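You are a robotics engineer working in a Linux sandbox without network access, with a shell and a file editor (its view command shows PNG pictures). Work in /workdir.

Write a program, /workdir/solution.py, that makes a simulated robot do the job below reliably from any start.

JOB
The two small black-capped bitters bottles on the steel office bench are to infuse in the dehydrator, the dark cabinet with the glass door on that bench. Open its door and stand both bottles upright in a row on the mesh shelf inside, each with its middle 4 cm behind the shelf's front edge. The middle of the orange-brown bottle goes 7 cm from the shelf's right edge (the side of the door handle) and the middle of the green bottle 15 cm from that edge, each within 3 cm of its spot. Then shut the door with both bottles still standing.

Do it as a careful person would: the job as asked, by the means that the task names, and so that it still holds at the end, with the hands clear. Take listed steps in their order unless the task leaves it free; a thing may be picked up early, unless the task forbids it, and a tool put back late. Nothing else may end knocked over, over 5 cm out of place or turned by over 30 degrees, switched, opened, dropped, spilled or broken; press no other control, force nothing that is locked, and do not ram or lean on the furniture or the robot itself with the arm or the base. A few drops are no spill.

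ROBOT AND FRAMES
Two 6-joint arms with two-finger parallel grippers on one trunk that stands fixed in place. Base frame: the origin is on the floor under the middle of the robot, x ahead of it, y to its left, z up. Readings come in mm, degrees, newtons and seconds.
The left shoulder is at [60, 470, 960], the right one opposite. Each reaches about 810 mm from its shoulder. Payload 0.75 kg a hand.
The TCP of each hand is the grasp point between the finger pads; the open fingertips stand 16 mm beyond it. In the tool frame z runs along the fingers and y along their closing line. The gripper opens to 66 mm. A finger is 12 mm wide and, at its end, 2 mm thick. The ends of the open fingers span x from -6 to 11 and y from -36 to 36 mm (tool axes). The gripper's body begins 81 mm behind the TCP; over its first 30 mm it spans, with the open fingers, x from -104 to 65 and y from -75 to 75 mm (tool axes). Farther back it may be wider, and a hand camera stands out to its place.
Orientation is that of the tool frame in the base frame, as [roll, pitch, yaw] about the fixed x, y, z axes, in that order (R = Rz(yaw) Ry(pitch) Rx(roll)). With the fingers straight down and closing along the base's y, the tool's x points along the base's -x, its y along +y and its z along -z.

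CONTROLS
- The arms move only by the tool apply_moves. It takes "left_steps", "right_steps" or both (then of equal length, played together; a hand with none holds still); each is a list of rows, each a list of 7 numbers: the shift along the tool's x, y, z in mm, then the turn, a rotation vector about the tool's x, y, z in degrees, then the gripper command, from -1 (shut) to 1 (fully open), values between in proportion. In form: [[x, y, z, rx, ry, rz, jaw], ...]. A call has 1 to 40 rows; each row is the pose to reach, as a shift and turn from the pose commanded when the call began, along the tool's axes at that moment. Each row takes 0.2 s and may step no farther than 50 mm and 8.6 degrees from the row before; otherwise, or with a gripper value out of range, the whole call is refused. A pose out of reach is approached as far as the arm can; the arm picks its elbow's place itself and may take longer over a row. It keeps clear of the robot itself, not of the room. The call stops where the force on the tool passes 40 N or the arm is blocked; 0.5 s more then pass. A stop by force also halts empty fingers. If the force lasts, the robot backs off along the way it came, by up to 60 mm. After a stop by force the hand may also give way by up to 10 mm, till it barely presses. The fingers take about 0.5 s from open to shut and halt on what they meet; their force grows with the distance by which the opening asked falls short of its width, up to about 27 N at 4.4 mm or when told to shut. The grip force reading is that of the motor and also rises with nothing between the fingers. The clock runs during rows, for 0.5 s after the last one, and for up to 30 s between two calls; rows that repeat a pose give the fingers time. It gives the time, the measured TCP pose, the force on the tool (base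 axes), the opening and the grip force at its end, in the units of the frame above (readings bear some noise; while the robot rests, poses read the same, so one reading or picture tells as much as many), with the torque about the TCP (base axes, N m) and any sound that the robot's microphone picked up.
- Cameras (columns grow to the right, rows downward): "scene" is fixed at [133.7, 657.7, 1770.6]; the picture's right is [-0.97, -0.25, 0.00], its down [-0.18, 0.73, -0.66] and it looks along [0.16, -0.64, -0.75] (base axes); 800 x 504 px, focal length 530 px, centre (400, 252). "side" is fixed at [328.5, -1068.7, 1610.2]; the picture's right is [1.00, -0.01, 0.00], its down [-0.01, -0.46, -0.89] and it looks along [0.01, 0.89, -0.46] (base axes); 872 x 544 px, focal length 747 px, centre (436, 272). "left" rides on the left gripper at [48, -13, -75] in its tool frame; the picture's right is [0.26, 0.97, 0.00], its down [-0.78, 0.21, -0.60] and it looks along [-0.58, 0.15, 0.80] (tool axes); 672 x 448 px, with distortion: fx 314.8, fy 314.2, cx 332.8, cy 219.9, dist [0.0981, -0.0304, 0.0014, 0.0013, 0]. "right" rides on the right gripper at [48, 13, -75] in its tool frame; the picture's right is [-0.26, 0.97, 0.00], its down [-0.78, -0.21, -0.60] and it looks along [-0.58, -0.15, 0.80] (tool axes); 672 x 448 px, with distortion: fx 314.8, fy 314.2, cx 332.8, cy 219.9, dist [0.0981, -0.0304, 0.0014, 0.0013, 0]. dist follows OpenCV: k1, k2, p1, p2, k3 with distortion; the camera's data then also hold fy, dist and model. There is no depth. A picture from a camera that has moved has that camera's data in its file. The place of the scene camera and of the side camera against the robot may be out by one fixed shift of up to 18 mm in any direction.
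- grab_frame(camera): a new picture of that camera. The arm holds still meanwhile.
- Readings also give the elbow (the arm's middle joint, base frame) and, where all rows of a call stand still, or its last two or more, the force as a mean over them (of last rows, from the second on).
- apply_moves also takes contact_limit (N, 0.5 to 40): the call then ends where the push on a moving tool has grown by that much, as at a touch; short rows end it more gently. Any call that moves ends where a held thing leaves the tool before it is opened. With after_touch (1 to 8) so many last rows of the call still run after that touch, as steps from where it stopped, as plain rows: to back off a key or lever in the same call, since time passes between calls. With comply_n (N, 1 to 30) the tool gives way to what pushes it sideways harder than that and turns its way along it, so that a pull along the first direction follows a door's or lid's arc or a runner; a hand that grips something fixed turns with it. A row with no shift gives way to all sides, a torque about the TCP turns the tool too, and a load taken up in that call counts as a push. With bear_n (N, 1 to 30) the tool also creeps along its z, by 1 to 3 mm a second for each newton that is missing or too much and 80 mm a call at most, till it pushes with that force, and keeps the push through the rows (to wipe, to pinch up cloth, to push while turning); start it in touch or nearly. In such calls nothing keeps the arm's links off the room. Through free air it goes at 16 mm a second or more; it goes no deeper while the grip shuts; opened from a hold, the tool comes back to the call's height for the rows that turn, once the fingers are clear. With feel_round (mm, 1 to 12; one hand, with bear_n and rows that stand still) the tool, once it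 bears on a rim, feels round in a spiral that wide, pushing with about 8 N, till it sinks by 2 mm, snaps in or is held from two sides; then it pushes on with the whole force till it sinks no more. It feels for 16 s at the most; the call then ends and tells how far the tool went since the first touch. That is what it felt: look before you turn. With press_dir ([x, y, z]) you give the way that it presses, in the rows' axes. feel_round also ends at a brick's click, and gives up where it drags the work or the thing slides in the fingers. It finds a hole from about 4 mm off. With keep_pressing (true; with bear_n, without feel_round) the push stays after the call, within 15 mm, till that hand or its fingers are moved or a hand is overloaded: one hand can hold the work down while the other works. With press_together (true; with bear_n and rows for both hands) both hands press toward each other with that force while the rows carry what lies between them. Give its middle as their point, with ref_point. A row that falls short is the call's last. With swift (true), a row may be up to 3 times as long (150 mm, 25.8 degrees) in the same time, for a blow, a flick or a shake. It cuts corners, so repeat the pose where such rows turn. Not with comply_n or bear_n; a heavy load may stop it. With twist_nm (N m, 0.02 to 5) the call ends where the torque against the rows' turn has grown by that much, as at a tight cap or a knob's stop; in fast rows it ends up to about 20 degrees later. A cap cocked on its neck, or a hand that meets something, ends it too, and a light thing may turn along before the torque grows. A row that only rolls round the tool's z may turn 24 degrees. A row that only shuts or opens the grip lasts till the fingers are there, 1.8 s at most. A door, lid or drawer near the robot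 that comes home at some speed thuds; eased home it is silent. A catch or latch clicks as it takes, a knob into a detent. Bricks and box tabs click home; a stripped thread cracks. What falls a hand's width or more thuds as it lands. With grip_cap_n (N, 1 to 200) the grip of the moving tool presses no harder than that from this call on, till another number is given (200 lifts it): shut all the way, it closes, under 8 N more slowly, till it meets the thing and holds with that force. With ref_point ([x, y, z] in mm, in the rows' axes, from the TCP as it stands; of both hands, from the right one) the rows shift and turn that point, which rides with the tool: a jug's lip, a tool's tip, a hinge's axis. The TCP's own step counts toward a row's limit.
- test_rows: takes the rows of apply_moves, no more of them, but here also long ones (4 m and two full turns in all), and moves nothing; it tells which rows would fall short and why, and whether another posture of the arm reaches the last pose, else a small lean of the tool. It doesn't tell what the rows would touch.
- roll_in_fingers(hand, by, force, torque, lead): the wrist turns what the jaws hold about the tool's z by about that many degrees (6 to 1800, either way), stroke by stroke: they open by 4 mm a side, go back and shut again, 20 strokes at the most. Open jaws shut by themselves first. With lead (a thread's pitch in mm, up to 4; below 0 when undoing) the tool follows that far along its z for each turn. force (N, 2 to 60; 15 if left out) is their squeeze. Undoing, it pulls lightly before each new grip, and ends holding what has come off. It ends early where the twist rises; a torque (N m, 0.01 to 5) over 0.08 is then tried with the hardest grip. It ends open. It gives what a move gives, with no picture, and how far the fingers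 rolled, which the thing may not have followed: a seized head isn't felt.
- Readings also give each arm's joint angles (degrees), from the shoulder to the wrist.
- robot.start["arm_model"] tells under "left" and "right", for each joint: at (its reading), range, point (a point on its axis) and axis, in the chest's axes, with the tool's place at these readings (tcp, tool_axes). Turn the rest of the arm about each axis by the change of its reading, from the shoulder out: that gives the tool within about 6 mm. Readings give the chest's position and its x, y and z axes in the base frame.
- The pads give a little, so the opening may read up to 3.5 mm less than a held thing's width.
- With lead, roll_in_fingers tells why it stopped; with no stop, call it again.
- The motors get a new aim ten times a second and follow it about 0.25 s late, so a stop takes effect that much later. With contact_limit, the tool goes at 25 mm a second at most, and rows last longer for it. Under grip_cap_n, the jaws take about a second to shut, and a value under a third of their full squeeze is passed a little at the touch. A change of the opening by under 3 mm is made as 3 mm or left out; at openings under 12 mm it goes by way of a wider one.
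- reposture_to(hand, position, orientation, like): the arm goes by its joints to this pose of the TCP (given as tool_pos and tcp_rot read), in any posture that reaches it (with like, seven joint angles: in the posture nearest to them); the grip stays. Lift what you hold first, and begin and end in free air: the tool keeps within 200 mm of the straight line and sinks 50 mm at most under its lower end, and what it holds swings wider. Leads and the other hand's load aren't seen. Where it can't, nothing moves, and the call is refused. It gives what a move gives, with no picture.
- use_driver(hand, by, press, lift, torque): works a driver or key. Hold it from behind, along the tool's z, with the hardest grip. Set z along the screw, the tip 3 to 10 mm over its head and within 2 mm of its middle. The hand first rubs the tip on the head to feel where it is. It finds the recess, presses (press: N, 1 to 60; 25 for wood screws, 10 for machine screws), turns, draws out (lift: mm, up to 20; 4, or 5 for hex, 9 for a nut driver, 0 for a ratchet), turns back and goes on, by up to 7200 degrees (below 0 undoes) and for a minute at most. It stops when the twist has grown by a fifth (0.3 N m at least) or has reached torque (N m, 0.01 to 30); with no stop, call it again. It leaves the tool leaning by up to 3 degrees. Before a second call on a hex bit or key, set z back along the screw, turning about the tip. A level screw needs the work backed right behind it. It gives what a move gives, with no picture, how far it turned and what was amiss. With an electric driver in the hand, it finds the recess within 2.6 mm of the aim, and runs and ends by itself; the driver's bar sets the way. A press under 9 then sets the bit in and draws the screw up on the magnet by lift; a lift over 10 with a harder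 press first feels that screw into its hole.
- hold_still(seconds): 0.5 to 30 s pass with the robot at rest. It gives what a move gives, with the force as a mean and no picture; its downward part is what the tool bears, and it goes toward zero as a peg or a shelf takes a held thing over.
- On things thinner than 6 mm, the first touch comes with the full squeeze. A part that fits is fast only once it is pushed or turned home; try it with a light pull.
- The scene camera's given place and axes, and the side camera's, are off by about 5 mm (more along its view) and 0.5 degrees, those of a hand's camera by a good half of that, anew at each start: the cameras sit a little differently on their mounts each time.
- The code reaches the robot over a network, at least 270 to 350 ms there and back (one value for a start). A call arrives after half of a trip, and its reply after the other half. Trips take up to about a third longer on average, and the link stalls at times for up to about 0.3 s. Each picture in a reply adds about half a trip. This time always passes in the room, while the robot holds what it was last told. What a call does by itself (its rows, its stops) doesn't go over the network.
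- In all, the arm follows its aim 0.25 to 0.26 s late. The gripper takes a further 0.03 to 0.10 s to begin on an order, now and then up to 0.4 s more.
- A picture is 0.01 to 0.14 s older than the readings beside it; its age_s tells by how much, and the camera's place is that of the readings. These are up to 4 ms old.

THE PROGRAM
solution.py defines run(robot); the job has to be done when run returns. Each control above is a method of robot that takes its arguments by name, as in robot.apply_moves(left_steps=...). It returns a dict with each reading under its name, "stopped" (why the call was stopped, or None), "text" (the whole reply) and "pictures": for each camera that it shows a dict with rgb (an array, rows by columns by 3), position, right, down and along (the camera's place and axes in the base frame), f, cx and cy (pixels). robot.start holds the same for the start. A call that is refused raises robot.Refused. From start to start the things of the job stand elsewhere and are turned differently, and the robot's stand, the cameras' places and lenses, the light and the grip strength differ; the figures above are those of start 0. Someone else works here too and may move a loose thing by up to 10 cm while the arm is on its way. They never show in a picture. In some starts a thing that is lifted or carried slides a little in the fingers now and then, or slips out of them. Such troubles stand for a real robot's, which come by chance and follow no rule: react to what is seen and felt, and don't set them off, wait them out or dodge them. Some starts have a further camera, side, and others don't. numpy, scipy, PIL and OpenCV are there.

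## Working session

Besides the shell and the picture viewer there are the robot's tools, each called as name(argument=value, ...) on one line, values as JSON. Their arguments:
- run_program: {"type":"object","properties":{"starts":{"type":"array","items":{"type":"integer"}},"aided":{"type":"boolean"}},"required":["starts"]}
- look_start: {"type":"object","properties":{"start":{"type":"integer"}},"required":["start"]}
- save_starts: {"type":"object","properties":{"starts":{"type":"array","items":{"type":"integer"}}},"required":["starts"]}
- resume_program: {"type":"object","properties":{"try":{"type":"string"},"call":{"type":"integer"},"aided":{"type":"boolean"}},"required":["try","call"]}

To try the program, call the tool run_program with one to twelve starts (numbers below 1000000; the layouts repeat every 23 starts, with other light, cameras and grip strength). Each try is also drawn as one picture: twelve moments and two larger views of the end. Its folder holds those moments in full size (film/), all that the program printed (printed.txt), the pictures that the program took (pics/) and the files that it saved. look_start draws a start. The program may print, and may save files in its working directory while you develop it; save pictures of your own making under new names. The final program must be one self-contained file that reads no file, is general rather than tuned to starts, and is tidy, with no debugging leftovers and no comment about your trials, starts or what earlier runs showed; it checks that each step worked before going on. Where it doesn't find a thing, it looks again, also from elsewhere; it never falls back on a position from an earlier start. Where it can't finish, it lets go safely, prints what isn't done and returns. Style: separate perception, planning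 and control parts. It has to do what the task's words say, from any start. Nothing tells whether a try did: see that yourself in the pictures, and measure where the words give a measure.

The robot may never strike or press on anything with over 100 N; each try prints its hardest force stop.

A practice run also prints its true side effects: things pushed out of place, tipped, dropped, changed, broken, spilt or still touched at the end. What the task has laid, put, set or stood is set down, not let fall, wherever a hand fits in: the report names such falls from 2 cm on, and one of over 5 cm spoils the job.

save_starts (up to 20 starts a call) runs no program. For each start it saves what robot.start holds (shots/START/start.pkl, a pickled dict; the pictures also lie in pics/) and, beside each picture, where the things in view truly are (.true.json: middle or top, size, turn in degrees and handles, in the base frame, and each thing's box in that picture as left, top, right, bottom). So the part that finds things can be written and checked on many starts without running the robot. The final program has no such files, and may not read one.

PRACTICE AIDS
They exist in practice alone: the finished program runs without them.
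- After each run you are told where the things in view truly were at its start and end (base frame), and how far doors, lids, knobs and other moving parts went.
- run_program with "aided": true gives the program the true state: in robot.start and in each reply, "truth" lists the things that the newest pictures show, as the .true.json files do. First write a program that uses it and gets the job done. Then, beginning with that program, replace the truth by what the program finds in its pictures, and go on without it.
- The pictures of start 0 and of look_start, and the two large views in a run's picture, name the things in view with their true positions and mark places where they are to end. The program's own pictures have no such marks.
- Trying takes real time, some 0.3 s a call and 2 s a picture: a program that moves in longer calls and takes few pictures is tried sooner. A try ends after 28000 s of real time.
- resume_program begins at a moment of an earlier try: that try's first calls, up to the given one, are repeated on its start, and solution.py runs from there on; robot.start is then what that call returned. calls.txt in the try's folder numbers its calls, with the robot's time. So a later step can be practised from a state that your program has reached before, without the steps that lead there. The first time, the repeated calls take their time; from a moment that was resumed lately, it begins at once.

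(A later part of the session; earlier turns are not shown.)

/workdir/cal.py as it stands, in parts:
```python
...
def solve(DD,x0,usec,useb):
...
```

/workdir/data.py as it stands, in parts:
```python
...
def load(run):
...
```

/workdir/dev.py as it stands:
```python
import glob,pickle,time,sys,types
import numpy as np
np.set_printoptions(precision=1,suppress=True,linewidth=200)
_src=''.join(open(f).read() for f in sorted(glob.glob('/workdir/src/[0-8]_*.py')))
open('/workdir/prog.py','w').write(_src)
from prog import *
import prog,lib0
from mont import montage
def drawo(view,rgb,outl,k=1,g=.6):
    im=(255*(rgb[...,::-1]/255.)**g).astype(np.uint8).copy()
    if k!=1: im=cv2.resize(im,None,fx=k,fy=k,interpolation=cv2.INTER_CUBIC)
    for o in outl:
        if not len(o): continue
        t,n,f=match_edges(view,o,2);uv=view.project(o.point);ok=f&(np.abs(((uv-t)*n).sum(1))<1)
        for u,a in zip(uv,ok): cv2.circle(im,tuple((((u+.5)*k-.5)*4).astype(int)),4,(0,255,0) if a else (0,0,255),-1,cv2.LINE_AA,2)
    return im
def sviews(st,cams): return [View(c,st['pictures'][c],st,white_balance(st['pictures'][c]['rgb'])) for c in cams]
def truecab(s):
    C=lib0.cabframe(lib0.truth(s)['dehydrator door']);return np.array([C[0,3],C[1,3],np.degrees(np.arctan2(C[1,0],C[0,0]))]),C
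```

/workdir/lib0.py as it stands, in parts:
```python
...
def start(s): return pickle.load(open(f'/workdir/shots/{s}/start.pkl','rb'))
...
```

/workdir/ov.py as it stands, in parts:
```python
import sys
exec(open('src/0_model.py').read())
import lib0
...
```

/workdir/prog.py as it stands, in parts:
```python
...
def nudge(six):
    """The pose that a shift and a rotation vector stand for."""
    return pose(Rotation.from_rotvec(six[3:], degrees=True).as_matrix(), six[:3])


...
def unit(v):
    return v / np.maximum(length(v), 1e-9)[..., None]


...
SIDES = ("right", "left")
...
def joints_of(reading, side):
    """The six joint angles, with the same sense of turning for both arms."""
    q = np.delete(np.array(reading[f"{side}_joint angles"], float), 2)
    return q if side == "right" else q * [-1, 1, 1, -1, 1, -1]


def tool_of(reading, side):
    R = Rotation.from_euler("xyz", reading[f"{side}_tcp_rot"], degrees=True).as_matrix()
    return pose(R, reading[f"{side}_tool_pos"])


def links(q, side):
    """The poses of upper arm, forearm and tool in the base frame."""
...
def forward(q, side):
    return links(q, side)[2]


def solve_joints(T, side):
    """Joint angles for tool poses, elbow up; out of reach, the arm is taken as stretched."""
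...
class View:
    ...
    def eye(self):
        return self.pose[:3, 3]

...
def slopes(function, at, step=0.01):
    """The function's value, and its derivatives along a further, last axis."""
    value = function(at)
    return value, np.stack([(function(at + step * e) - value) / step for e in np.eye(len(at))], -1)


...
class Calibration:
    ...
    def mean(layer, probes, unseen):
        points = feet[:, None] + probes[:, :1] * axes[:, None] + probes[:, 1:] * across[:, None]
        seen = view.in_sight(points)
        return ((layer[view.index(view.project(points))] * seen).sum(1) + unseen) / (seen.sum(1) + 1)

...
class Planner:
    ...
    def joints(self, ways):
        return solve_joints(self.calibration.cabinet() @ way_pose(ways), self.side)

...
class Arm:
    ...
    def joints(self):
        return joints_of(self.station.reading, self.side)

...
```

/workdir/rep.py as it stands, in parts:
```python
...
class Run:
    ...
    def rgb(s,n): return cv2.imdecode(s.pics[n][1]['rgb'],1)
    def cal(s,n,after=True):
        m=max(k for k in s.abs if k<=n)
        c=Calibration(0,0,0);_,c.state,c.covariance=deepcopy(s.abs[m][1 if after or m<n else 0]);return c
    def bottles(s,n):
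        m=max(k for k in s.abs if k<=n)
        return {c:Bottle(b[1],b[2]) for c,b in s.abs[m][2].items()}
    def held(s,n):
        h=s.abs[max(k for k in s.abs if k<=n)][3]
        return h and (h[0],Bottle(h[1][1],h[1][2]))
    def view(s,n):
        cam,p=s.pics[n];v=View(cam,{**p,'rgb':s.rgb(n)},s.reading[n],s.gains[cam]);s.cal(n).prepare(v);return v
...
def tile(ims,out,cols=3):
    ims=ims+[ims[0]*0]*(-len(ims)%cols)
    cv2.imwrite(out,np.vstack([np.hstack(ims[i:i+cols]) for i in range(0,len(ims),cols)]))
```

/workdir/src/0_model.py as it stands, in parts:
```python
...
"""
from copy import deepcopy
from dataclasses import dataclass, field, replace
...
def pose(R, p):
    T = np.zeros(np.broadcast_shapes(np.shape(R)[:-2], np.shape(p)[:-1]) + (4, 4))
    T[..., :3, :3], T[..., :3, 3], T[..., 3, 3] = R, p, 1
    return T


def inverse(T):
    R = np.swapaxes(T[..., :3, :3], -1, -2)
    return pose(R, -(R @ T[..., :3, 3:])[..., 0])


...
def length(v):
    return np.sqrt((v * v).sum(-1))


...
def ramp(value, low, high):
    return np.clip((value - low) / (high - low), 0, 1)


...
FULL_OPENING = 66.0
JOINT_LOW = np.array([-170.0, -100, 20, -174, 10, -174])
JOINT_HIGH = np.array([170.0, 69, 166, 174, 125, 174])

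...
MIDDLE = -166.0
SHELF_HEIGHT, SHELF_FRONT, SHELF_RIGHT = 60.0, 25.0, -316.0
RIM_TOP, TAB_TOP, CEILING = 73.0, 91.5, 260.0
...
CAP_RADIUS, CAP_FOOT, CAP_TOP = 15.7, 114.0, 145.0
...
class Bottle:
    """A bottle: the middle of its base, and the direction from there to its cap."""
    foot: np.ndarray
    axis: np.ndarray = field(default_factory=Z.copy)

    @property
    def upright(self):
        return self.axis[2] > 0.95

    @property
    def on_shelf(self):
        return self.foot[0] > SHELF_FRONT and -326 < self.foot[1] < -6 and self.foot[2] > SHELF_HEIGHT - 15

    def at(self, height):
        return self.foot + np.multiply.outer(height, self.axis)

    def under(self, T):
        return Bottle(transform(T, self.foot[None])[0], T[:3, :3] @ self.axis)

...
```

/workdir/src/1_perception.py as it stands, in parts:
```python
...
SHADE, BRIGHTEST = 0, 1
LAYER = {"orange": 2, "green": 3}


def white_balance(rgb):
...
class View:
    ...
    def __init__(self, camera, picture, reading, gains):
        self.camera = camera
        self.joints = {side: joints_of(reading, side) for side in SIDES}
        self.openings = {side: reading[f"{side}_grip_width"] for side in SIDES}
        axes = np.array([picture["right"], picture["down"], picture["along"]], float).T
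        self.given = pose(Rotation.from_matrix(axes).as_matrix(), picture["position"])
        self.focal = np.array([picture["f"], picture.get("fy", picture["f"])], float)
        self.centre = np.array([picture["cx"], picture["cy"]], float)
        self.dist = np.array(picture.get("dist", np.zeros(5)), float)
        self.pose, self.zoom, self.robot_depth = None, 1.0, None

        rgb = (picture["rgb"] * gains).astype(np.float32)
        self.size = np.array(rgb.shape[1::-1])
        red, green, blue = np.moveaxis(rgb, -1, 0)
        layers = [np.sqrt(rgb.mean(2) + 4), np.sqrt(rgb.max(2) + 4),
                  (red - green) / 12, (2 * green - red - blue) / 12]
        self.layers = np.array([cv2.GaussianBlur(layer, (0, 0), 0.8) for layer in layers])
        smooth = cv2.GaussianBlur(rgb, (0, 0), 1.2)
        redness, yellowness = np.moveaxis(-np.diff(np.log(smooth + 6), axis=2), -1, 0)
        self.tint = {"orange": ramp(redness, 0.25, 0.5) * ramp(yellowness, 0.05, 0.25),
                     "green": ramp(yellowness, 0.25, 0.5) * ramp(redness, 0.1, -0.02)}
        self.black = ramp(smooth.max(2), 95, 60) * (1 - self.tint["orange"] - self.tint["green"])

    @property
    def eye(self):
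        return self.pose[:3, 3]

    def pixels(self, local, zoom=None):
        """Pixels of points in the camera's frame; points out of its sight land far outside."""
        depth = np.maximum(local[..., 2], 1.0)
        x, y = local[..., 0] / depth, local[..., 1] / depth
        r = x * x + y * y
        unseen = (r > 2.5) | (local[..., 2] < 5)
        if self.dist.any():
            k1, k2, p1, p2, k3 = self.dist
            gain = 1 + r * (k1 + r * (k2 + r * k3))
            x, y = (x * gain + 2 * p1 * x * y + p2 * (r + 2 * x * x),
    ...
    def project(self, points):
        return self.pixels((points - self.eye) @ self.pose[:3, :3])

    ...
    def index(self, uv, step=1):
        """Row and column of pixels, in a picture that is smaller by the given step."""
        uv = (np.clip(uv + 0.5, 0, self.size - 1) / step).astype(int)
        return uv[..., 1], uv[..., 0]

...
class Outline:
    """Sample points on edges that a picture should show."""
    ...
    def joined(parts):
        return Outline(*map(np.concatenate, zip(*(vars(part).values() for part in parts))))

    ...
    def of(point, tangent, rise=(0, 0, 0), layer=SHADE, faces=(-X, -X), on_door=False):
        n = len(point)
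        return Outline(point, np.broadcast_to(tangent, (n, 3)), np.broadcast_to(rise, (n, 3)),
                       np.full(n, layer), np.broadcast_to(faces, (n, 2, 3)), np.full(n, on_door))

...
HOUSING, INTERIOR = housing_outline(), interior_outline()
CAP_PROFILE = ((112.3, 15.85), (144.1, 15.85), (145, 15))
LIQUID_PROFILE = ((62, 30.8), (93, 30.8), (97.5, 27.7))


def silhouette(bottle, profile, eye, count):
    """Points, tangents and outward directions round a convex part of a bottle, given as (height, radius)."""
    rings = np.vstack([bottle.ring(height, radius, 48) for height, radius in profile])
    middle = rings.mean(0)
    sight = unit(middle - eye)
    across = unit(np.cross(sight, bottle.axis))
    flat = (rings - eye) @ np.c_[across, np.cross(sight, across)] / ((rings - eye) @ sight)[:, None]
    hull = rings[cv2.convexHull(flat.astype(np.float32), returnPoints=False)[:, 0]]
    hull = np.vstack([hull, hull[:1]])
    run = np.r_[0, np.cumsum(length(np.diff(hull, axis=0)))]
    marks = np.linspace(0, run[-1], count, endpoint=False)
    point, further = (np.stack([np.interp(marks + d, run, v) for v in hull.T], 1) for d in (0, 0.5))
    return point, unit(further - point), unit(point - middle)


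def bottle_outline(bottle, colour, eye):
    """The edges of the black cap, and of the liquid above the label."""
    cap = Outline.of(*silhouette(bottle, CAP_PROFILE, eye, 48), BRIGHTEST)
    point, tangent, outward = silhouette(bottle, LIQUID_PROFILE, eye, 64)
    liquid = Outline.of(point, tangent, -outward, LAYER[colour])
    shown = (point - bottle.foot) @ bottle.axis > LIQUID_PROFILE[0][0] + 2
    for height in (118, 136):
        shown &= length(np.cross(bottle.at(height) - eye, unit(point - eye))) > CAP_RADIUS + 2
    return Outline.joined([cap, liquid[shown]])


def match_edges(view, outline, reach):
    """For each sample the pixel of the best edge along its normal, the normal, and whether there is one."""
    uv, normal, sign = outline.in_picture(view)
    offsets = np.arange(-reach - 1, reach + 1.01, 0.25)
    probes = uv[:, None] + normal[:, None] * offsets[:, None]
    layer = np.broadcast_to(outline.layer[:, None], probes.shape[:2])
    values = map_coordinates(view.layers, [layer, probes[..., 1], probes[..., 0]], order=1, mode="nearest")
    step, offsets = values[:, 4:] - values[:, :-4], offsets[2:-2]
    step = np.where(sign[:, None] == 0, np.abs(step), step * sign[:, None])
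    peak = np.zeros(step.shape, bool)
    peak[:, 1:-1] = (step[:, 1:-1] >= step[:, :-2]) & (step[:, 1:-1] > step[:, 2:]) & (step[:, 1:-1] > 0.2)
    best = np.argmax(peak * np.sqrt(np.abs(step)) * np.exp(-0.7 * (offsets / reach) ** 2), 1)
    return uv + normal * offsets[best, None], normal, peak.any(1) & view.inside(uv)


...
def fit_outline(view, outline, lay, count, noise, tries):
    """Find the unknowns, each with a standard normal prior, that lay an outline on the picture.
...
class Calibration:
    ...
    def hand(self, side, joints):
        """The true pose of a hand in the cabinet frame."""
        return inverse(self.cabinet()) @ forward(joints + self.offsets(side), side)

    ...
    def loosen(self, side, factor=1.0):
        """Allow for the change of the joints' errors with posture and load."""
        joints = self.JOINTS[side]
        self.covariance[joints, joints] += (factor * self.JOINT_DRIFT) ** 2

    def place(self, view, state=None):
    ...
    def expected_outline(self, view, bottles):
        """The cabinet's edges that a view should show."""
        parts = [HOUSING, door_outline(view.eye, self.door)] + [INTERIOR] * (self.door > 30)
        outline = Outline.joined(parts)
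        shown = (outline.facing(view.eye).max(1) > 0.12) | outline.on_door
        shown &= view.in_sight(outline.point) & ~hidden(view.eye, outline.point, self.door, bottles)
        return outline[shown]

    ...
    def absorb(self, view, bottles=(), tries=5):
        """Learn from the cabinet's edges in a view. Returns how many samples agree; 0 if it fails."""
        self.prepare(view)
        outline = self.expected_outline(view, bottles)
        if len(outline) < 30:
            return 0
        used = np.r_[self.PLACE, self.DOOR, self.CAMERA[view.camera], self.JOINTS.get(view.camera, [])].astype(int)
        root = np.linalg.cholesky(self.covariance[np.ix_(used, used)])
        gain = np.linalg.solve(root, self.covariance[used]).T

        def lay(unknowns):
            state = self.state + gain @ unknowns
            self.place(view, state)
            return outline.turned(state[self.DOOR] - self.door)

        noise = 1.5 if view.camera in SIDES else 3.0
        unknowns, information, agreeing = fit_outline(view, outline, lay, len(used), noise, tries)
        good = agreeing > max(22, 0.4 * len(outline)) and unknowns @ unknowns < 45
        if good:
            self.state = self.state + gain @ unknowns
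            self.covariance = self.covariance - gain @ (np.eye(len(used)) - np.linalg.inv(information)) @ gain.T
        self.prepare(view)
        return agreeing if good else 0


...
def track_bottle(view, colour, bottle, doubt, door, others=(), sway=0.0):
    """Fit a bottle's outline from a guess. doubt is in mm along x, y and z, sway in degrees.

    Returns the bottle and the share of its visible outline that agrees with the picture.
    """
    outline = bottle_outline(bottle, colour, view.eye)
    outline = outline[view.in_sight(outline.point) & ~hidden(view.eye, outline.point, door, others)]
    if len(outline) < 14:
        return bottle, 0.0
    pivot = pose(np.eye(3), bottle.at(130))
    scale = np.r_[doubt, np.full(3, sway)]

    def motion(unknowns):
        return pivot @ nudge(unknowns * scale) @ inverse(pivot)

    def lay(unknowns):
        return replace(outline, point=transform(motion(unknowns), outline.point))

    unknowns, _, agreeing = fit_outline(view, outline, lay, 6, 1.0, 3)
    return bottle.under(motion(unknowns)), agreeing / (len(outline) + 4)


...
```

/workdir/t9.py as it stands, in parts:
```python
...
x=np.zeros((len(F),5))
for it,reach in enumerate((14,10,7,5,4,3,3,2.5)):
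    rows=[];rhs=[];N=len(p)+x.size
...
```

View /workdir/v/a.png

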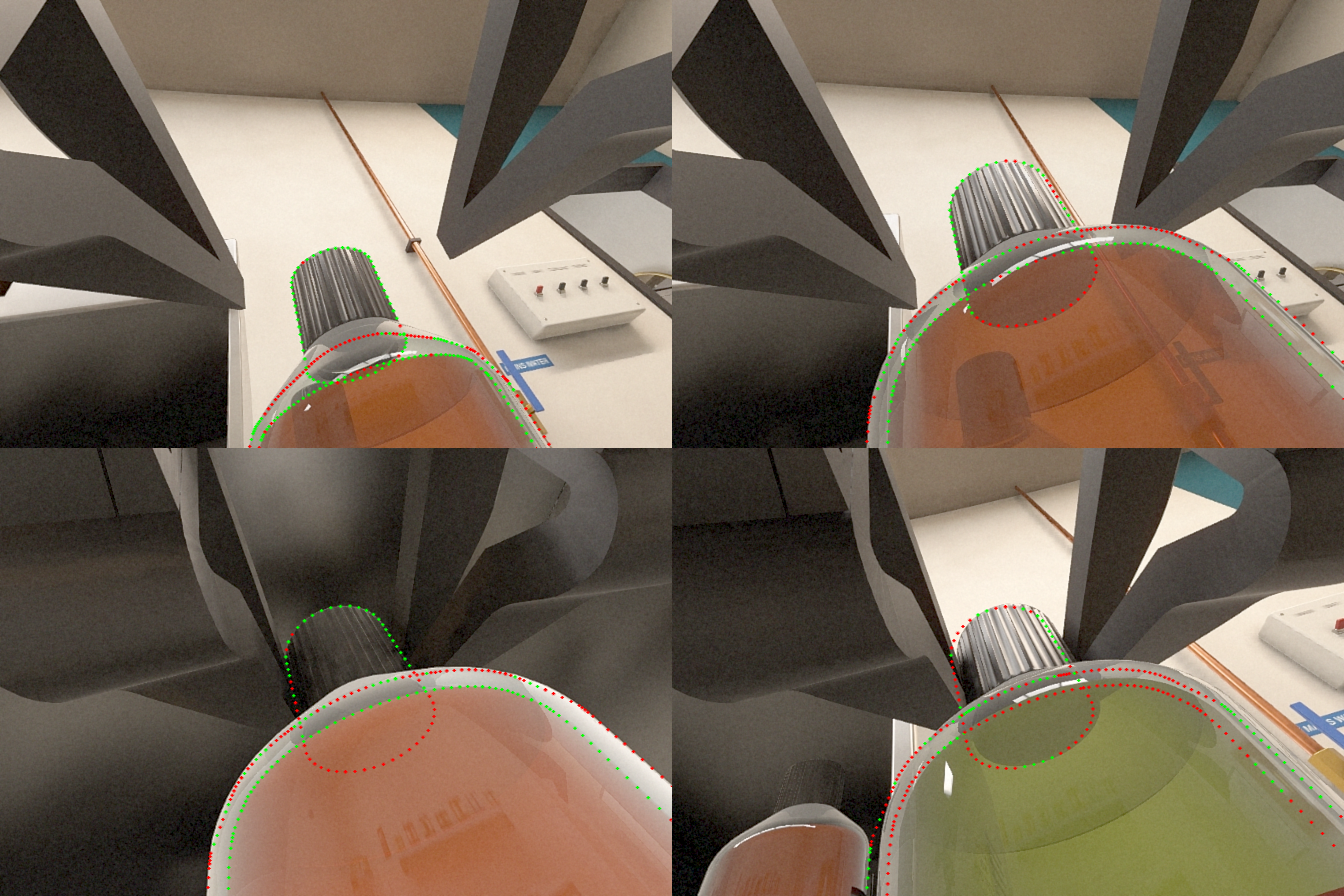

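```bash
cd /workdir && sed -i 's/^p=np.array.*/p=np.array([91,98.5,31.6,106.5,25,114,16, 31.3,90,93.5,31,96.7,29.7])/; s/(14,10,7,5,4,3,3,2.5)/(12,10,8,6,4,3,3,2.5)/' t9.py && python t9.py | tail -23
```

```text
[ 92.08  97.34  32.01 112.04  19.11 115.96  15.85  31.57  91.02  93.84  31.04  96.2   29.92]
27 [ 1.01 -0.24  0.76 -0.02  0.29] 127 0.8
29 [ 1.28 -1.    0.92 -0.01  0.06] 163 0.72
31 [ 1.46 -1.19  1.49 -0.13 -0.24] 181 0.64
33 [ 1.33 -1.19  0.64 -0.42  0.4 ] 129 0.64
43 [ 1.86 -1.44  1.36 -0.55 -0.  ] 132 0.62
46 [ 0.65 -0.19 -0.31 -0.58  0.06] 73 0.67
52 [ 0.91 -0.87  2.45 -0.34 -0.37] 128 0.8
61 [2.68 0.   1.53 0.06 0.06] 131 0.8
63 [ 1.96 -0.22  1.71 -0.14  0.02] 169 0.83
65 [ 1.68 -0.11  1.38 -0.24  0.44] 171 0.57
67 [ 2.12 -0.39  1.88 -1.3   0.5 ] 132 0.58
79 [ 2.61 -1.22  2.   -0.29  0.35] 139 0.57
96 [ 2.75 -1.93 -1.36  0.73 -0.43] 105 0.53
35 [ 1.05  0.42 -3.35  0.57 -0.33] 59 0.68
41 [ 1.34 -0.5   0.98 -0.2  -0.34] 145 0.79
47 [ 1.19 -0.21  0.5  -0.41  0.55] 178 0.66
58 [ 1.2  -1.71  1.4  -1.04 -0.26] 101 0.76
74 [ 0.83 -1.64  1.27 -1.21 -0.46] 110 0.64
94 [ 2.08  0.26  0.76  0.45 -0.77] 151 0.81
100 [ 0.93 -0.29 -0.07  0.38 -0.01] 146 0.73
114 [-4.1   1.9  -4.18 -0.76  0.08] 43 0.42
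[ 92.13  97.43  31.95 111.87  19.11 116.02  15.81  31.57  90.98  93.86  31.03  96.24  29.9 ]
```

View /workdir/v/a.png

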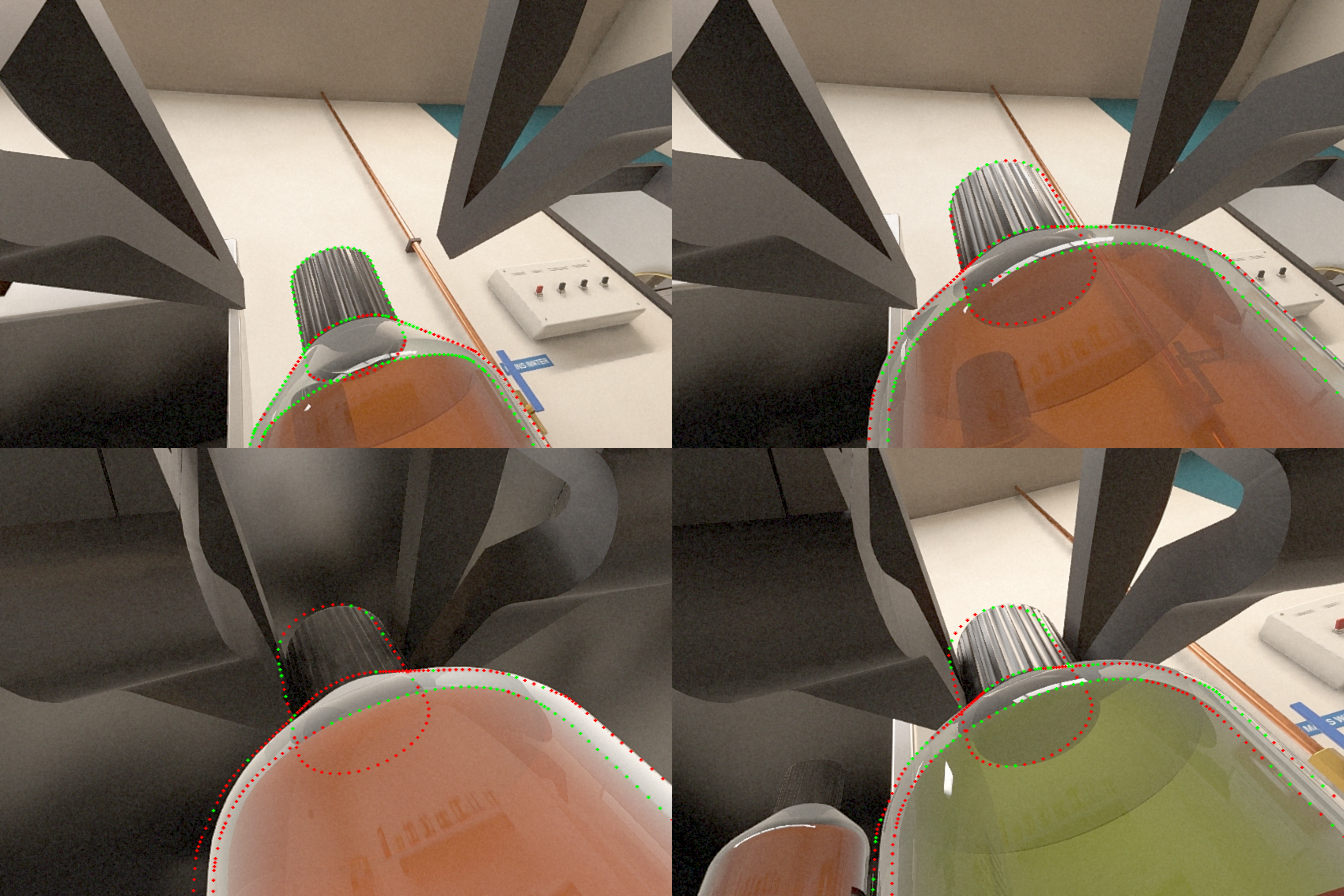

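```bash
cd /workdir && cat > fr.py <<'EOF'
from rep import *
import re
np.set_printoptions(precision=2,suppress=True,linewidth=200)
def levers(q,side='right'):
    def h(q):
        up,fore,tool=links(q,side);return np.array([tool[2,3]-100*tool[2,2],tool[2,3]])
    return slopes(h,q)[1]*57.3/500
def samples(d,mode=1,until=None):
    r=Run(d);out=[];st=None;aim={};held=False;dirs={s:np.zeros(6) for s in SIDES};nst=0
    s0=pickle.load(open(f'shots/0/start.pkl','rb'));first=True
    for e in r.log:
        if e[1]!='apply_moves': continue
        side='right' if 'right_steps' in e[2] else 'left';rows=np.array(e[2][side+'_steps']);R=e[3]
        if side not in aim:
            k=int(d.split('start')[1]);aim[side]=tool_of(r.start if hasattr(r,'start') and r.start else lib0.start(k),side)
        P=np.array([aim[side]]+[aim[side]@nudge(x[:6]) for x in rows]);Q=solve_joints(P,side)
        for dq in np.diff(Q,axis=0): dirs[side]=np.clip(dirs[side]+dq/np.array([.4,1.6,.8,.5,.4,.3]),-1,1)
        w=R[side+'_grip_width'];grip=rows[-1,6]<-.9
        M=tool_of(R,side)
        if R['stopped'] and "row's line" in R['stopped']:
            nst+=1;u=unit(P[-1,:3,3]-P[0,:3,3]);s=(P[:,:3,3]-P[0,:3,3])@u
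            t=(M[:3,3]-(P[0] if mode==1 else prev)[:3,3])@u
            k=np.abs(s-t).argmin();A=P[k].copy();A[:3,3]+=(t-s[k])*u;aim[side]=A
        elif R['stopped'] or 'out of reach' in R['text']: break
        else:
            aim[side]=P[-1]
            if np.abs(rows[:,:6]).max()>0 and not(grip and w<15): out.append((Q[-1],Q[-1]-joints_of(R,side),dirs[side].copy(),float(grip and w>20),nst,len(rows),e[0]))
        prev=M
    return out
def design(S,j):
    L=np.array([levers(s[0])[:,j] for s in S]);D=np.array([s[2][j] for s in S]);H=np.array([s[3] for s in S])
    return np.c_[np.ones(len(S)),L[:,0],H*L[:,1],D,D*np.abs(L[:,0]),D*H*np.abs(L[:,1])],np.array([s[1][j] for s in S]),np.abs(D)>.95
if __name__=='__main__':
    S=[s for d in ('005_start0','005_start3') for s in samples(d) if s[4]==0]
    for k in (0,3):
        dirs=np.zeros(6);last=None
        for tag,qs,q,*_ in pickle.load(open(f'runs/006_start{k}/id.pkl','rb'))['moves']:
            for x in qs:
                if last is not None: dirs=np.clip(dirs+(x-last)/np.array([.4,1.6,.8,.5,.4,.3]),-1,1)
                last=x
            if qs[-1][2]>40: S.append((qs[-1],qs[-1]-q,dirs.copy(),0,0,len(qs),0))
    W=[]
    for j in range(6):
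        A,y,ok=design(S,j);w=np.linalg.solve(A[ok].T@A[ok]+.1*np.eye(6),A[ok].T@y[ok]);W.append(w);print(j+1,w,ok.sum(),'rms %.2f'%(A@w-y)[ok].std())
    for mode in (1,2):
        for d in ('005_start0','005_start3'):
            T=[s for s in samples(d,mode) if s[4]==1]
            print(mode,d,np.array([np.mean((lambda A,y,ok:(y-A@W[j])[ok])(*design(T,j))) for j in range(6)]),len(T))
EOF
python fr.py
```

```text
1 [-0.17  0.    0.    0.15  0.    0.  ] 191 rms 0.22
2 [0.93 1.61 0.59 0.22 0.9  0.19] 80 rms 0.14
3 [ 0.27  0.78 -0.56  0.43 -0.03  0.19] 164 rms 0.24
4 [ 0.13  1.08  1.89  0.23  0.09 -0.06] 159 rms 0.23
5 [-0.13  0.56  1.1   0.29 -0.65 -0.08] 184 rms 0.23
6 [-0.04  0.    0.    0.07  0.    0.  ] 204 rms 0.30
1 005_start0 [ 0.43  1.17 -0.07 -0.15  1.12  0.73] 16
1 005_start3 [ 0.53  0.51  0.82 -0.27  1.04  1.2 ] 29
2 005_start0 [ 0.46  1.16 -0.15 -0.01  1.11  0.61] 16
2 005_start3 [ 0.52 -0.02  0.62  0.1   0.61  0.6 ] 29
```

```bash
cd /workdir && cat > fr2.py <<'EOF'
from fr import *
def torq(q,F,T):
    T0=forward(q,'right')
    def f(x):
        A=forward(x,'right');return np.r_[A[:3,3]/1000,Rotation.from_matrix(A[:3,:3]@T0[:3,:3].T).as_rotvec()]
    return (slopes(f,q)[1]*57.3).T@np.r_[F,T]
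D=[];after=[]
for d in ('005_start0','005_start3'):
    r=Run(d)
    for s in samples(d):
        R=r.reading[s[6]];(D if s[4]==0 else after).append((s[1],torq(s[0]-s[1],R['right_force'],R['right_ft_torque']),levers(s[0]),s[4],d))
for k in (0,3):
    for tag,qs,q,F,T,*_ in pickle.load(open(f'runs/006_start{k}/id.pkl','rb'))['moves']:
        if qs[-1][2]>40: D.append((qs[-1]-q,torq(q,F,T),levers(q)))
for j in range(6):
    f=lambda D:(np.array([[1,x[1][j],x[2][0,j]] for x in D]),np.array([x[0][j] for x in D]))
    A,y=f(D);w=np.linalg.lstsq(A,y,rcond=None)[0];print(j+1,w,'rms %.2f of %.2f'%((A@w-y).std(),y.std()),[ (lambda A,y:((y-A@w).mean().round(2),(y-A@w).std().round(2)))(*f([x for x in after if x[3]==1 and x[4]==d])) for d in ('005_start0','005_start3')])
EOF
python fr2.py
```

```text
1 [-0.19 -0.04  0.  ] rms 0.25 of 0.26 [(np.float64(0.44), np.float64(0.23)), (np.float64(0.56), np.float64(0.26))]
2 [ 1.09 -0.32  1.51] rms 0.27 of 0.89 [(np.float64(1.23), np.float64(0.29)), (np.float64(0.54), np.float64(0.57))]
3 [ 0.48 -0.14  0.96] rms 0.32 of 0.47 [(np.float64(0.07), np.float64(0.41)), (np.float64(1.06), np.float64(1.06))]
4 [ 0.98 -0.15  7.44] rms 0.33 of 0.39 [(np.float64(-0.45), np.float64(0.45)), (np.float64(-0.6), np.float64(0.71))]
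5 [-0.15 -0.03  0.79] rms 0.31 of 0.32 [(np.float64(1.26), np.float64(0.31)), (np.float64(1.09), np.float64(0.47))]
6 [-0.04 -0.37  0.  ] rms 0.30 of 0.30 [(np.float64(0.73), np.float64(0.34)), (np.float64(1.19), np.float64(0.64))]
```

```bash
cd /workdir && python - <<'EOF'
import re
p='src/1_perception.py';s=open(p).read()
old=s[s.index("        self.pose, self.zoom, self.robot_depth = None, 1.0, None\n"):s.index("    @property\n    def eye(self):")]
new='''        self.pose, self.zoom, self.robot_depth = None, 1.0, None
        self._digest((picture["rgb"] * gains).astype(np.float32))

    def _digest(self, rgb):
        self.rgb, self.size = rgb, np.array(rgb.shape[1::-1])
        red, green, blue = np.moveaxis(rgb, -1, 0)
        layers = [np.sqrt(rgb.mean(2) + 4), np.sqrt(rgb.max(2) + 4),
                  (red - green) / 12, (2 * green - red - blue) / 12]
        self.layers = np.array([cv2.GaussianBlur(layer, (0, 0), 0.8) for layer in layers])
        smooth = cv2.GaussianBlur(rgb, (0, 0), 1.2)
        redness, yellowness = np.moveaxis(-np.diff(np.log(smooth + 6), axis=2), -1, 0)
        self.tint = {"orange": ramp(redness, 0.25, 0.5) * ramp(yellowness, 0.05, 0.25),
                     "green": ramp(yellowness, 0.25, 0.5) * ramp(redness, 0.1, -0.02)}
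        self.black = ramp(smooth.max(2), 95, 60) * (1 - self.tint["orange"] - self.tint["green"])

    def suited_to(self, points):
        """The view, made coarser if its pixels are finer at these points than the models are true."""
        factor = MODEL_ACCURACY * self.focal[0] / np.median(length(points - self.eye))
        if factor < 1.2:
            return self
        coarse = copy(self)
        coarse._digest(cv2.resize(self.rgb, (self.size / factor).astype(int), interpolation=cv2.INTER_AREA))
        scale = coarse.size / self.size
        coarse.focal, coarse.centre = self.focal * scale, (self.centre + 0.5) * scale - 0.5
        return coarse

'''
s=s.replace(old,new)
s=s.replace('LAYER = {"orange": 2, "green": 3}\n','LAYER = {"orange": 2, "green": 3}\nMODEL_ACCURACY = 0.7\n')
old=s[s.index("CAP_PROFILE = "):s.index("def silhouette(")]
s=s.replace(old,'''CAP_PROFILE = ((112.3, 15.85), (144.1, 15.85), (145, 15))
LIQUID_PROFILE = ((62, 31.1), (92, 31.1), (96.7, 29.2))
GLASS_PROFILE = ((62, 34), (92, 34), (97.5, 32), (113, 18))


''')
old=s[s.index("def bottle_outline("):s.index("def match_edges(")]
s=s.replace(old,'''def bottle_outline(view, bottle, colour):
    """The edges of the black cap, and above the label those of the liquid and, from near by, of the glass."""
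    def clear_of_cap(points):
        gaps = [length(np.cross(bottle.at(height) - view.eye, unit(points - view.eye))) for height in (118, 136)]
        return np.min(gaps, axis=0) > CAP_RADIUS + 2

    def height(points):
        return (points - bottle.foot) @ bottle.axis

    from_below = height(view.eye) < CAP_FOOT
    point, tangent, outward = silhouette(bottle, CAP_PROFILE, view.eye, 48)
    on_black = view.black[view.index(view.project(point + 8 * outward))] > 0.5
    cap = Outline.of(point, tangent, outward * ~on_black[:, None], BRIGHTEST)
    parts = [cap[height(point) > 120] if from_below else cap]

    point, tangent, outward = silhouette(bottle, LIQUID_PROFILE, view.eye, 64)
    liquid = Outline.of(point, tangent, -outward, LAYER[colour])
    parts.append(liquid[(height(point) > 64) & (clear_of_cap(point) | from_below)])
    if length(bottle.at(100) - view.eye) < view.focal[0]:
        point, tangent, _ = silhouette(bottle, GLASS_PROFILE, view.eye, 48)
        parts.append(Outline.of(point, tangent)[(height(point) > 64) & clear_of_cap(point)])
    return Outline.joined(parts)


''')
s=s.replace('''    outline = bottle_outline(bottle, colour, view.eye)
''','''    outline = bottle_outline(view, bottle, colour)
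''')
s=s.replace('''    unknowns, _, agreeing = fit_outline(view, outline, lay, 6, 1.0, 3)
''','''    unknowns, _, agreeing = fit_outline(view.suited_to(outline.point), outline, lay, 6, 1.0, 3)
''')
s=s.replace('''        if len(outline) < 30:
            return 0
''','''        if len(outline) < 14:
            return 0
        fitted = view.suited_to(outline.point)
''')
s=s.replace('''            self.place(view, state)
            return outline.turned''','''            self.place(fitted, state)
            return outline.turned''')
s=s.replace("fit_outline(view, outline, lay, len(used), noise, tries)","fit_outline(fitted, outline, lay, len(used), noise, tries)")
s=s.replace("good = agreeing > max(22, 0.4 * len(outline)) and","good = agreeing > max(0.4 * len(outline), min(22, 0.7 * len(outline))) and")
open(p,'w').write(s)
p='src/0_model.py';s=open(p).read()
s=s.replace("from copy import deepcopy","from copy import copy, deepcopy")
s=s.replace("JOINT_LOW = np.array([-170.0,","JOINT_LOW = np.array([-105.0,").replace("JOINT_HIGH = np.array([170.0,","JOINT_HIGH = np.array([105.0,")
s=s.replace("SHELF_HEIGHT, SHELF_FRONT, SHELF_RIGHT = 60.0,","SHELF_HEIGHT, SHELF_FRONT, SHELF_RIGHT = 64.0,")
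open(p,'w').write(s)
EOF
cat > t10.py <<'EOF'
from rep import *
rng=np.random.default_rng(0)
for d,H,S in (('005_start0',[33,37,40,43,46,50,67,70,76,79,82,84],[(27,'orange'),(29,'orange'),(31,'orange'),(52,'orange'),(54,'orange'),(61,'green'),(63,'green'),(96,'green'),(96,'orange'),(103,'green')]),('005_start3',[49,52,58,64,74,78,102,105,111,114,120,122,124],[(35,'orange'),(41,'orange'),(82,'orange'),(88,'green'),(94,'green'),(128,'green')])):
    r=Run(d)
    for n in H:
        v=r.view(n);c=r.cal(n,False);h=r.held(n);q=v.joints['right'];h0=c.hand('right',q);c.loosen('right')
        a=c.absorb(v,[h[1].under(h0)]+list(r.bottles(n).values()));T=c.hand('right',q);b=h[1].under(T);out=[]
        for k in range(3):
            pv=pose(np.eye(3),b.at(130));s=b.under(pv@nudge(np.r_[0,0,0,0,0,0] if k==0 else np.r_[0,0,8*(-1)**k,0,10*(-1)**k,0])@inverse(pv))
            for doubt,sway in (([3,2,6],7),([1.5,1.5,2],2),([1,1,1],1)): s,sh=track_bottle(v,h[0],s,doubt,None,(),sway)
            out.append('%s %s %.2f'%(s.at(130)-b.at(130),(s.axis-b.axis)[:2]*57.3,sh))
        print(n,'cab %.0f/%d'%(a,len(c.expected_outline(v,[b]))),T[:3,3]-h0[:3,3],'|',' | '.join(out))
    for n,col in S:
        v=r.view(n);c=r.cal(n);b=r.bottles(n)[col];b=Bottle(np.r_[b.foot[:2],64*(b.foot[2]>30)]);out=[]
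        for k in range(3):
            s=Bottle(b.foot+np.r_[rng.normal(0,5,2)*(k>0),0])
            for doubt in (5,2): s,sh=track_bottle(v,col,s,[doubt,doubt,1.2],c.door,())
            out.append('%s %.2f'%(s.foot,sh))
        s=Bottle(b.foot+[0,45,0])
        for doubt in (5,2): s,sh=track_bottle(v,col,s,[doubt,doubt,1.2],c.door,())
        print(n,col,b.foot,' | '.join(out),'   wrong %.2f'%sh)
EOF
python t10.py
```

```text
33 cab 12/13 [ 0.1 -0.1 -1.4] | [ 1.7 -1.6  0.4] [1.1 0.4] 0.80 | [ 1.8 -1.3  0.3] [1.3 0.7] 0.81 | [ 2.  -0.8  0.4] [1.6 1.3] 0.78
37 cab 11/13 [ 0.1 -0.1 -1.2] | [ 1.9 -1.8  1.6] [1.  0.2] 0.80 | [ 2.  -1.4  1.2] [1.2 0.5] 0.80 | [ 2.4 -0.2  0.9] [2.1 1.8] 0.72
40 cab 0/25 [0. 0. 0.] | [ 1.3 -2.2  0.6] [0.  0.3] 0.75 | [ 1.1 -0.6  1.1] [-0.6  2.2] 0.65 | [3.  1.  3.9] [-1.9  4.4] 0.62
43 cab 0/10 [0. 0. 0.] | [ 1.5 -2.1  0.6] [ 0.4 -0.5] 0.81 | [ 1.5 -2.   0.6] [ 0.4 -0.4] 0.80 | [ 1.5 -2.1  0.7] [ 0.4 -0.5] 0.81
46 cab 0/0 [0. 0. 0.] | [ 1.4 -2.2  0.8] [ 0.  -0.1] 0.82 | [ 1.4 -2.3  0.7] [ 0.  -0.1] 0.82 | [ 1.5 -2.3  0.8] [ 0.1 -0.1] 0.82
50 cab 0/0 [0. 0. 0.] | [ 1.2 -2.3  1. ] [-0.1 -0.7] 0.80 | [-1.   0.4  2.1] [-3.2  2.9] 0.69 | [ 1.3 -2.4  1. ] [ 0.2 -0.9] 0.80
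67 cab 0/2 [0. 0. 0.] | [ 2.3 -2.3  2.3] [ 0.5 -0.4] 0.70 | [ 2.2 -2.4  2.2] [ 0.5 -0.5] 0.70 | [ 2.2 -2.3  1.9] [ 0.8 -0.4] 0.75
70 cab 0/3 [0. 0. 0.] | [ 1.8 -2.4  2.3] [ 0.8 -0.8] 0.75 | [ 2.5 -1.4  4. ] [-0.2  0.1] 0.67 | [ 1.6 -2.1  2.5] [ 0.5 -0.3] 0.76
76 cab 26/38 [ 1.1 -0.1  1.1] | [ 1.7 -2.   2. ] [ 0.3 -0.3] 0.79 | [-2.8 -0.4  3.7] [-5.9  1.9] 0.67 | [ 2.  -1.3  2. ] [0.5 0.5] 0.77
79 cab 0/27 [0. 0. 0.] | [ 2.  -1.9  1.3] [ 0.7 -0.6] 0.80 | [ 2.  -2.   1.4] [ 0.6 -0.6] 0.77 | [ 2.  -2.1  1.3] [ 0.8 -0.7] 0.79
82 cab 0/13 [0. 0. 0.] | [-0.  -2.3  2.4] [2.  1.7] 0.86 | [-0.3 -2.3  2.4] [1.7 1.7] 0.89 | [-0.  -2.4  2.3] [2.  1.6] 0.87
84 cab 0/16 [0. 0. 0.] | [ 0.1 -2.6  2. ] [1.1 1.1] 0.82 | [ 0.2 -2.5  2. ] [1.1 1.2] 0.85 | [ 0.1 -2.7  2. ] [1. 1.] 0.83
27 orange [-146.2 -374.5    0. ] [-148.2 -376.1   -1.6] 0.76 | [-148.1 -376.2   -1.6] 0.77 | [-148.  -376.2   -1.6] 0.78    wrong 0.32
29 orange [-148.9 -375.9    0. ] [-148.2 -376.8   -1.7] 0.82 | [-148.2 -376.8   -1.7] 0.82 | [-148.2 -376.8   -1.7] 0.82    wrong 0.26
31 orange [-148.9 -375.9    0. ] [-148.  -376.9   -1.3] 0.70 | [-147.9 -377.    -1.3] 0.70 | [-147.9 -376.9   -1.3] 0.69    wrong 0.17
52 orange [  73.1 -252.4   64. ] [  73.5 -253.1   61.6] 0.71 | [  73.4 -253.1   61.6] 0.73 | [  73.6 -253.1   61.8] 0.72    wrong 0.22
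54 orange [  73.1 -252.4   64. ] [  71.7 -252.4   60.5] 0.69 | [  71.7 -252.4   60.5] 0.69 | [  71.7 -252.4   60.5] 0.69    wrong 0.29
61 green [ -38.9 -378.2    0. ] [ -38.3 -381.1   -2.1] 0.76 | [ -38.6 -381.2   -2.2] 0.79 | [ -38.4 -381.1   -2.2] 0.78    wrong 0.32
63 green [ -40.5 -381.1    0. ] [ -39.  -381.4   -2. ] 0.78 | [ -39.  -381.4   -2. ] 0.78 | [ -39.3 -381.4   -2.2] 0.79    wrong 0.19
96 green [ -34.2 -151.     0. ] [ -35.  -154.2   -3. ] 0.79 | [ -34.9 -154.3   -3. ] 0.76 | [ -35.  -154.3   -3. ] 0.76    wrong 0.28
96 orange [  73.1 -252.4   64. ] [  72.9 -253.2   60.8] 0.71 | [  73.  -253.3   60.9] 0.71 | [  72.9 -253.2   60.8] 0.71    wrong 0.16
103 green [ -34.5 -150.4    0. ] [ -34.8 -154.    -3.4] 0.81 | [ -34.8 -154.    -3.4] 0.82 | [ -34.9 -154.    -3.5] 0.80    wrong 0.27
49 cab 17/23 [-0.   0.2  0.4] | [ 0.8 -2.1 -0. ] [1.  0.6] 0.77 | [ 0.3 -3.1 -0.1] [ 0.4 -0.5] 0.75 | [ 0.5 -2.   0.2] [0.7 1. ] 0.74
52 cab 22/34 [-0.   0.   0.5] | [ 0.9 -1.8  0.1] [1.  0.8] 0.78 | [ 0.1 -3.  -0. ] [ 0.3 -0.7] 0.73 | [ 1.  -1.8  0.1] [1.  0.8] 0.77
58 cab 0/23 [0. 0. 0.] | [-0.1 -1.5 -0.1] [0.3 0.9] 0.75 | [-0.2 -2.  -0.4] [0.4 0.2] 0.71 | [3.3 4.1 3.2] [0.1 7.6] 0.57
64 cab 0/4 [0. 0. 0.] | [ 0.4 -1.7 -0.7] [0.4 0.6] 0.75 | [ 0.5 -1.7 -0.8] [0.6 0.5] 0.75 | [ 0.4 -1.7 -0.7] [0.4 0.4] 0.76
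74 cab 0/0 [0. 0. 0.] | [-0.5 -2.5  0.3] [-0.7 -0.2] 0.81 | [-0.5 -2.5  0.3] [-0.7 -0.2] 0.82 | [-0.6 -2.4  0.3] [-0.7 -0.1] 0.82
78 cab 0/0 [0. 0. 0.] | [-0.2 -3.2  0.8] [-0.6 -0.3] 0.77 | [-0.  -3.1  0.8] [-0.4 -0.2] 0.77 | [-0.3 -2.9  0.9] [-0.7  0.1] 0.79
102 cab 0/0 [0. 0. 0.] | [ 1.7 -5.4 -0.7] [ 0.3 -0.3] 0.82 | [ 1.8 -5.6 -0.4] [ 0.1 -0.4] 0.79 | [ 2.1 -5.9 -0.1] [ 0.2 -0.6] 0.75
105 cab 0/1 [0. 0. 0.] | [ 2.1 -5.8 -0.2] [ 0.1 -0.5] 0.85 | [ 2.3 -5.9 -0.1] [ 0.1 -0.4] 0.84 | [ 2.5 -6.1  0.3] [ 0.1 -0.8] 0.76
111 cab 0/35 [0. 0. 0.] | [-1.3 -5.7 -1.7] [-2.2 -0.3] 0.73 | [-1.4 -5.  -1.8] [-2.1  0.5] 0.72 | [-1.2 -5.4 -1.8] [-2.   0.1] 0.73
114 cab 0/22 [0. 0. 0.] | [-0.7 -5.9 -0.8] [-2.4 -0.5] 0.80 | [-0.7 -5.9 -0.8] [-2.4 -0.5] 0.80 | [-0.7 -5.9 -0.6] [-2.6 -0.4] 0.83
120 cab 0/0 [0. 0. 0.] | [-0.6 -6.5 -4.5] [-15.3  -3.3] 0.51 | [-0.6 -6.5 -4.3] [-15.5  -3.1] 0.52 | [-0.5 -0.9 -9.8] [-6.6 -0.9] 0.43
122 cab 0/0 [0. 0. 0.] | [-0.9 -6.2 -4.9] [-15.3  -3.2] 0.54 | [-1.1 -6.2 -4.7] [-15.7  -3.1] 0.51 | [  1.2  -1.8 -12.8] [-1.7 -1.2] 0.36
124 cab 0/0 [0. 0. 0.] | [-0.5 -6.5 -4.6] [-15.6  -3.1] 0.51 | [-0.7 -6.2 -4.4] [-16.1  -2.7] 0.52 | [ 0.8 -1.4 -2.4] [-15.8   3.1] 0.43
35 orange [-154.9 -419.6    0. ] [-154.1 -419.3   -3.4] 0.68 | [-152.8 -419.5   -2.5] 0.61 | [-153.3 -419.4   -3. ] 0.66    wrong 0.28
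41 orange [-156.  -418.7    0. ] [-155.4 -419.    -4.4] 0.76 | [-155.4 -419.    -4.4] 0.76 | [-155.4 -419.    -4.4] 0.76    wrong 0.06
82 orange [  72.9 -252.7   64. ] [  70.6 -254.    57.9] 0.70 | [  71.2 -254.1   58.1] 0.68 | [  70.6 -254.    57.9] 0.71    wrong 0.09
88 green [ -36.3 -385.     0. ] [ -38.3 -384.    -2.9] 0.73 | [ -38.2 -384.    -2.9] 0.76 | [ -38.1 -384.    -2.8] 0.77    wrong 0.41
94 green [ -38.4 -384.     0. ] [ -37.3 -383.6   -3.3] 0.66 | [ -37.6 -383.6   -3.5] 0.67 | [ -37.5 -383.6   -3.4] 0.67    wrong 0.18
128 green [  72.2 -163.    64. ] [  69.  -162.7   64.4] 0.00 | [  68.2 -164.2   64.2] 0.00 | [  73.  -143.1   64.6] 0.06    wrong 0.03
```

```bash
cd /workdir && python -c "
from rep import *
ims=[]
for d,H in (('005_start0',[40,43,79]),('005_start3',[58,111,114])):
  r=Run(d)
  for n in H:
    v=r.view(n);c=r.cal(n);b=r.held(n)[1].under(c.hand('right',v.joints['right']))
    im=drawo(v,r.rgb(n),[c.expected_outline(v,[b])],g=.9)[::-1,::-1].copy();cv2.putText(im,str(n),(5,18),0,.6,(0,255,255),2);ims.append(im)
tile(ims,'v/a.png',2)"
```

```text
(no output)
```

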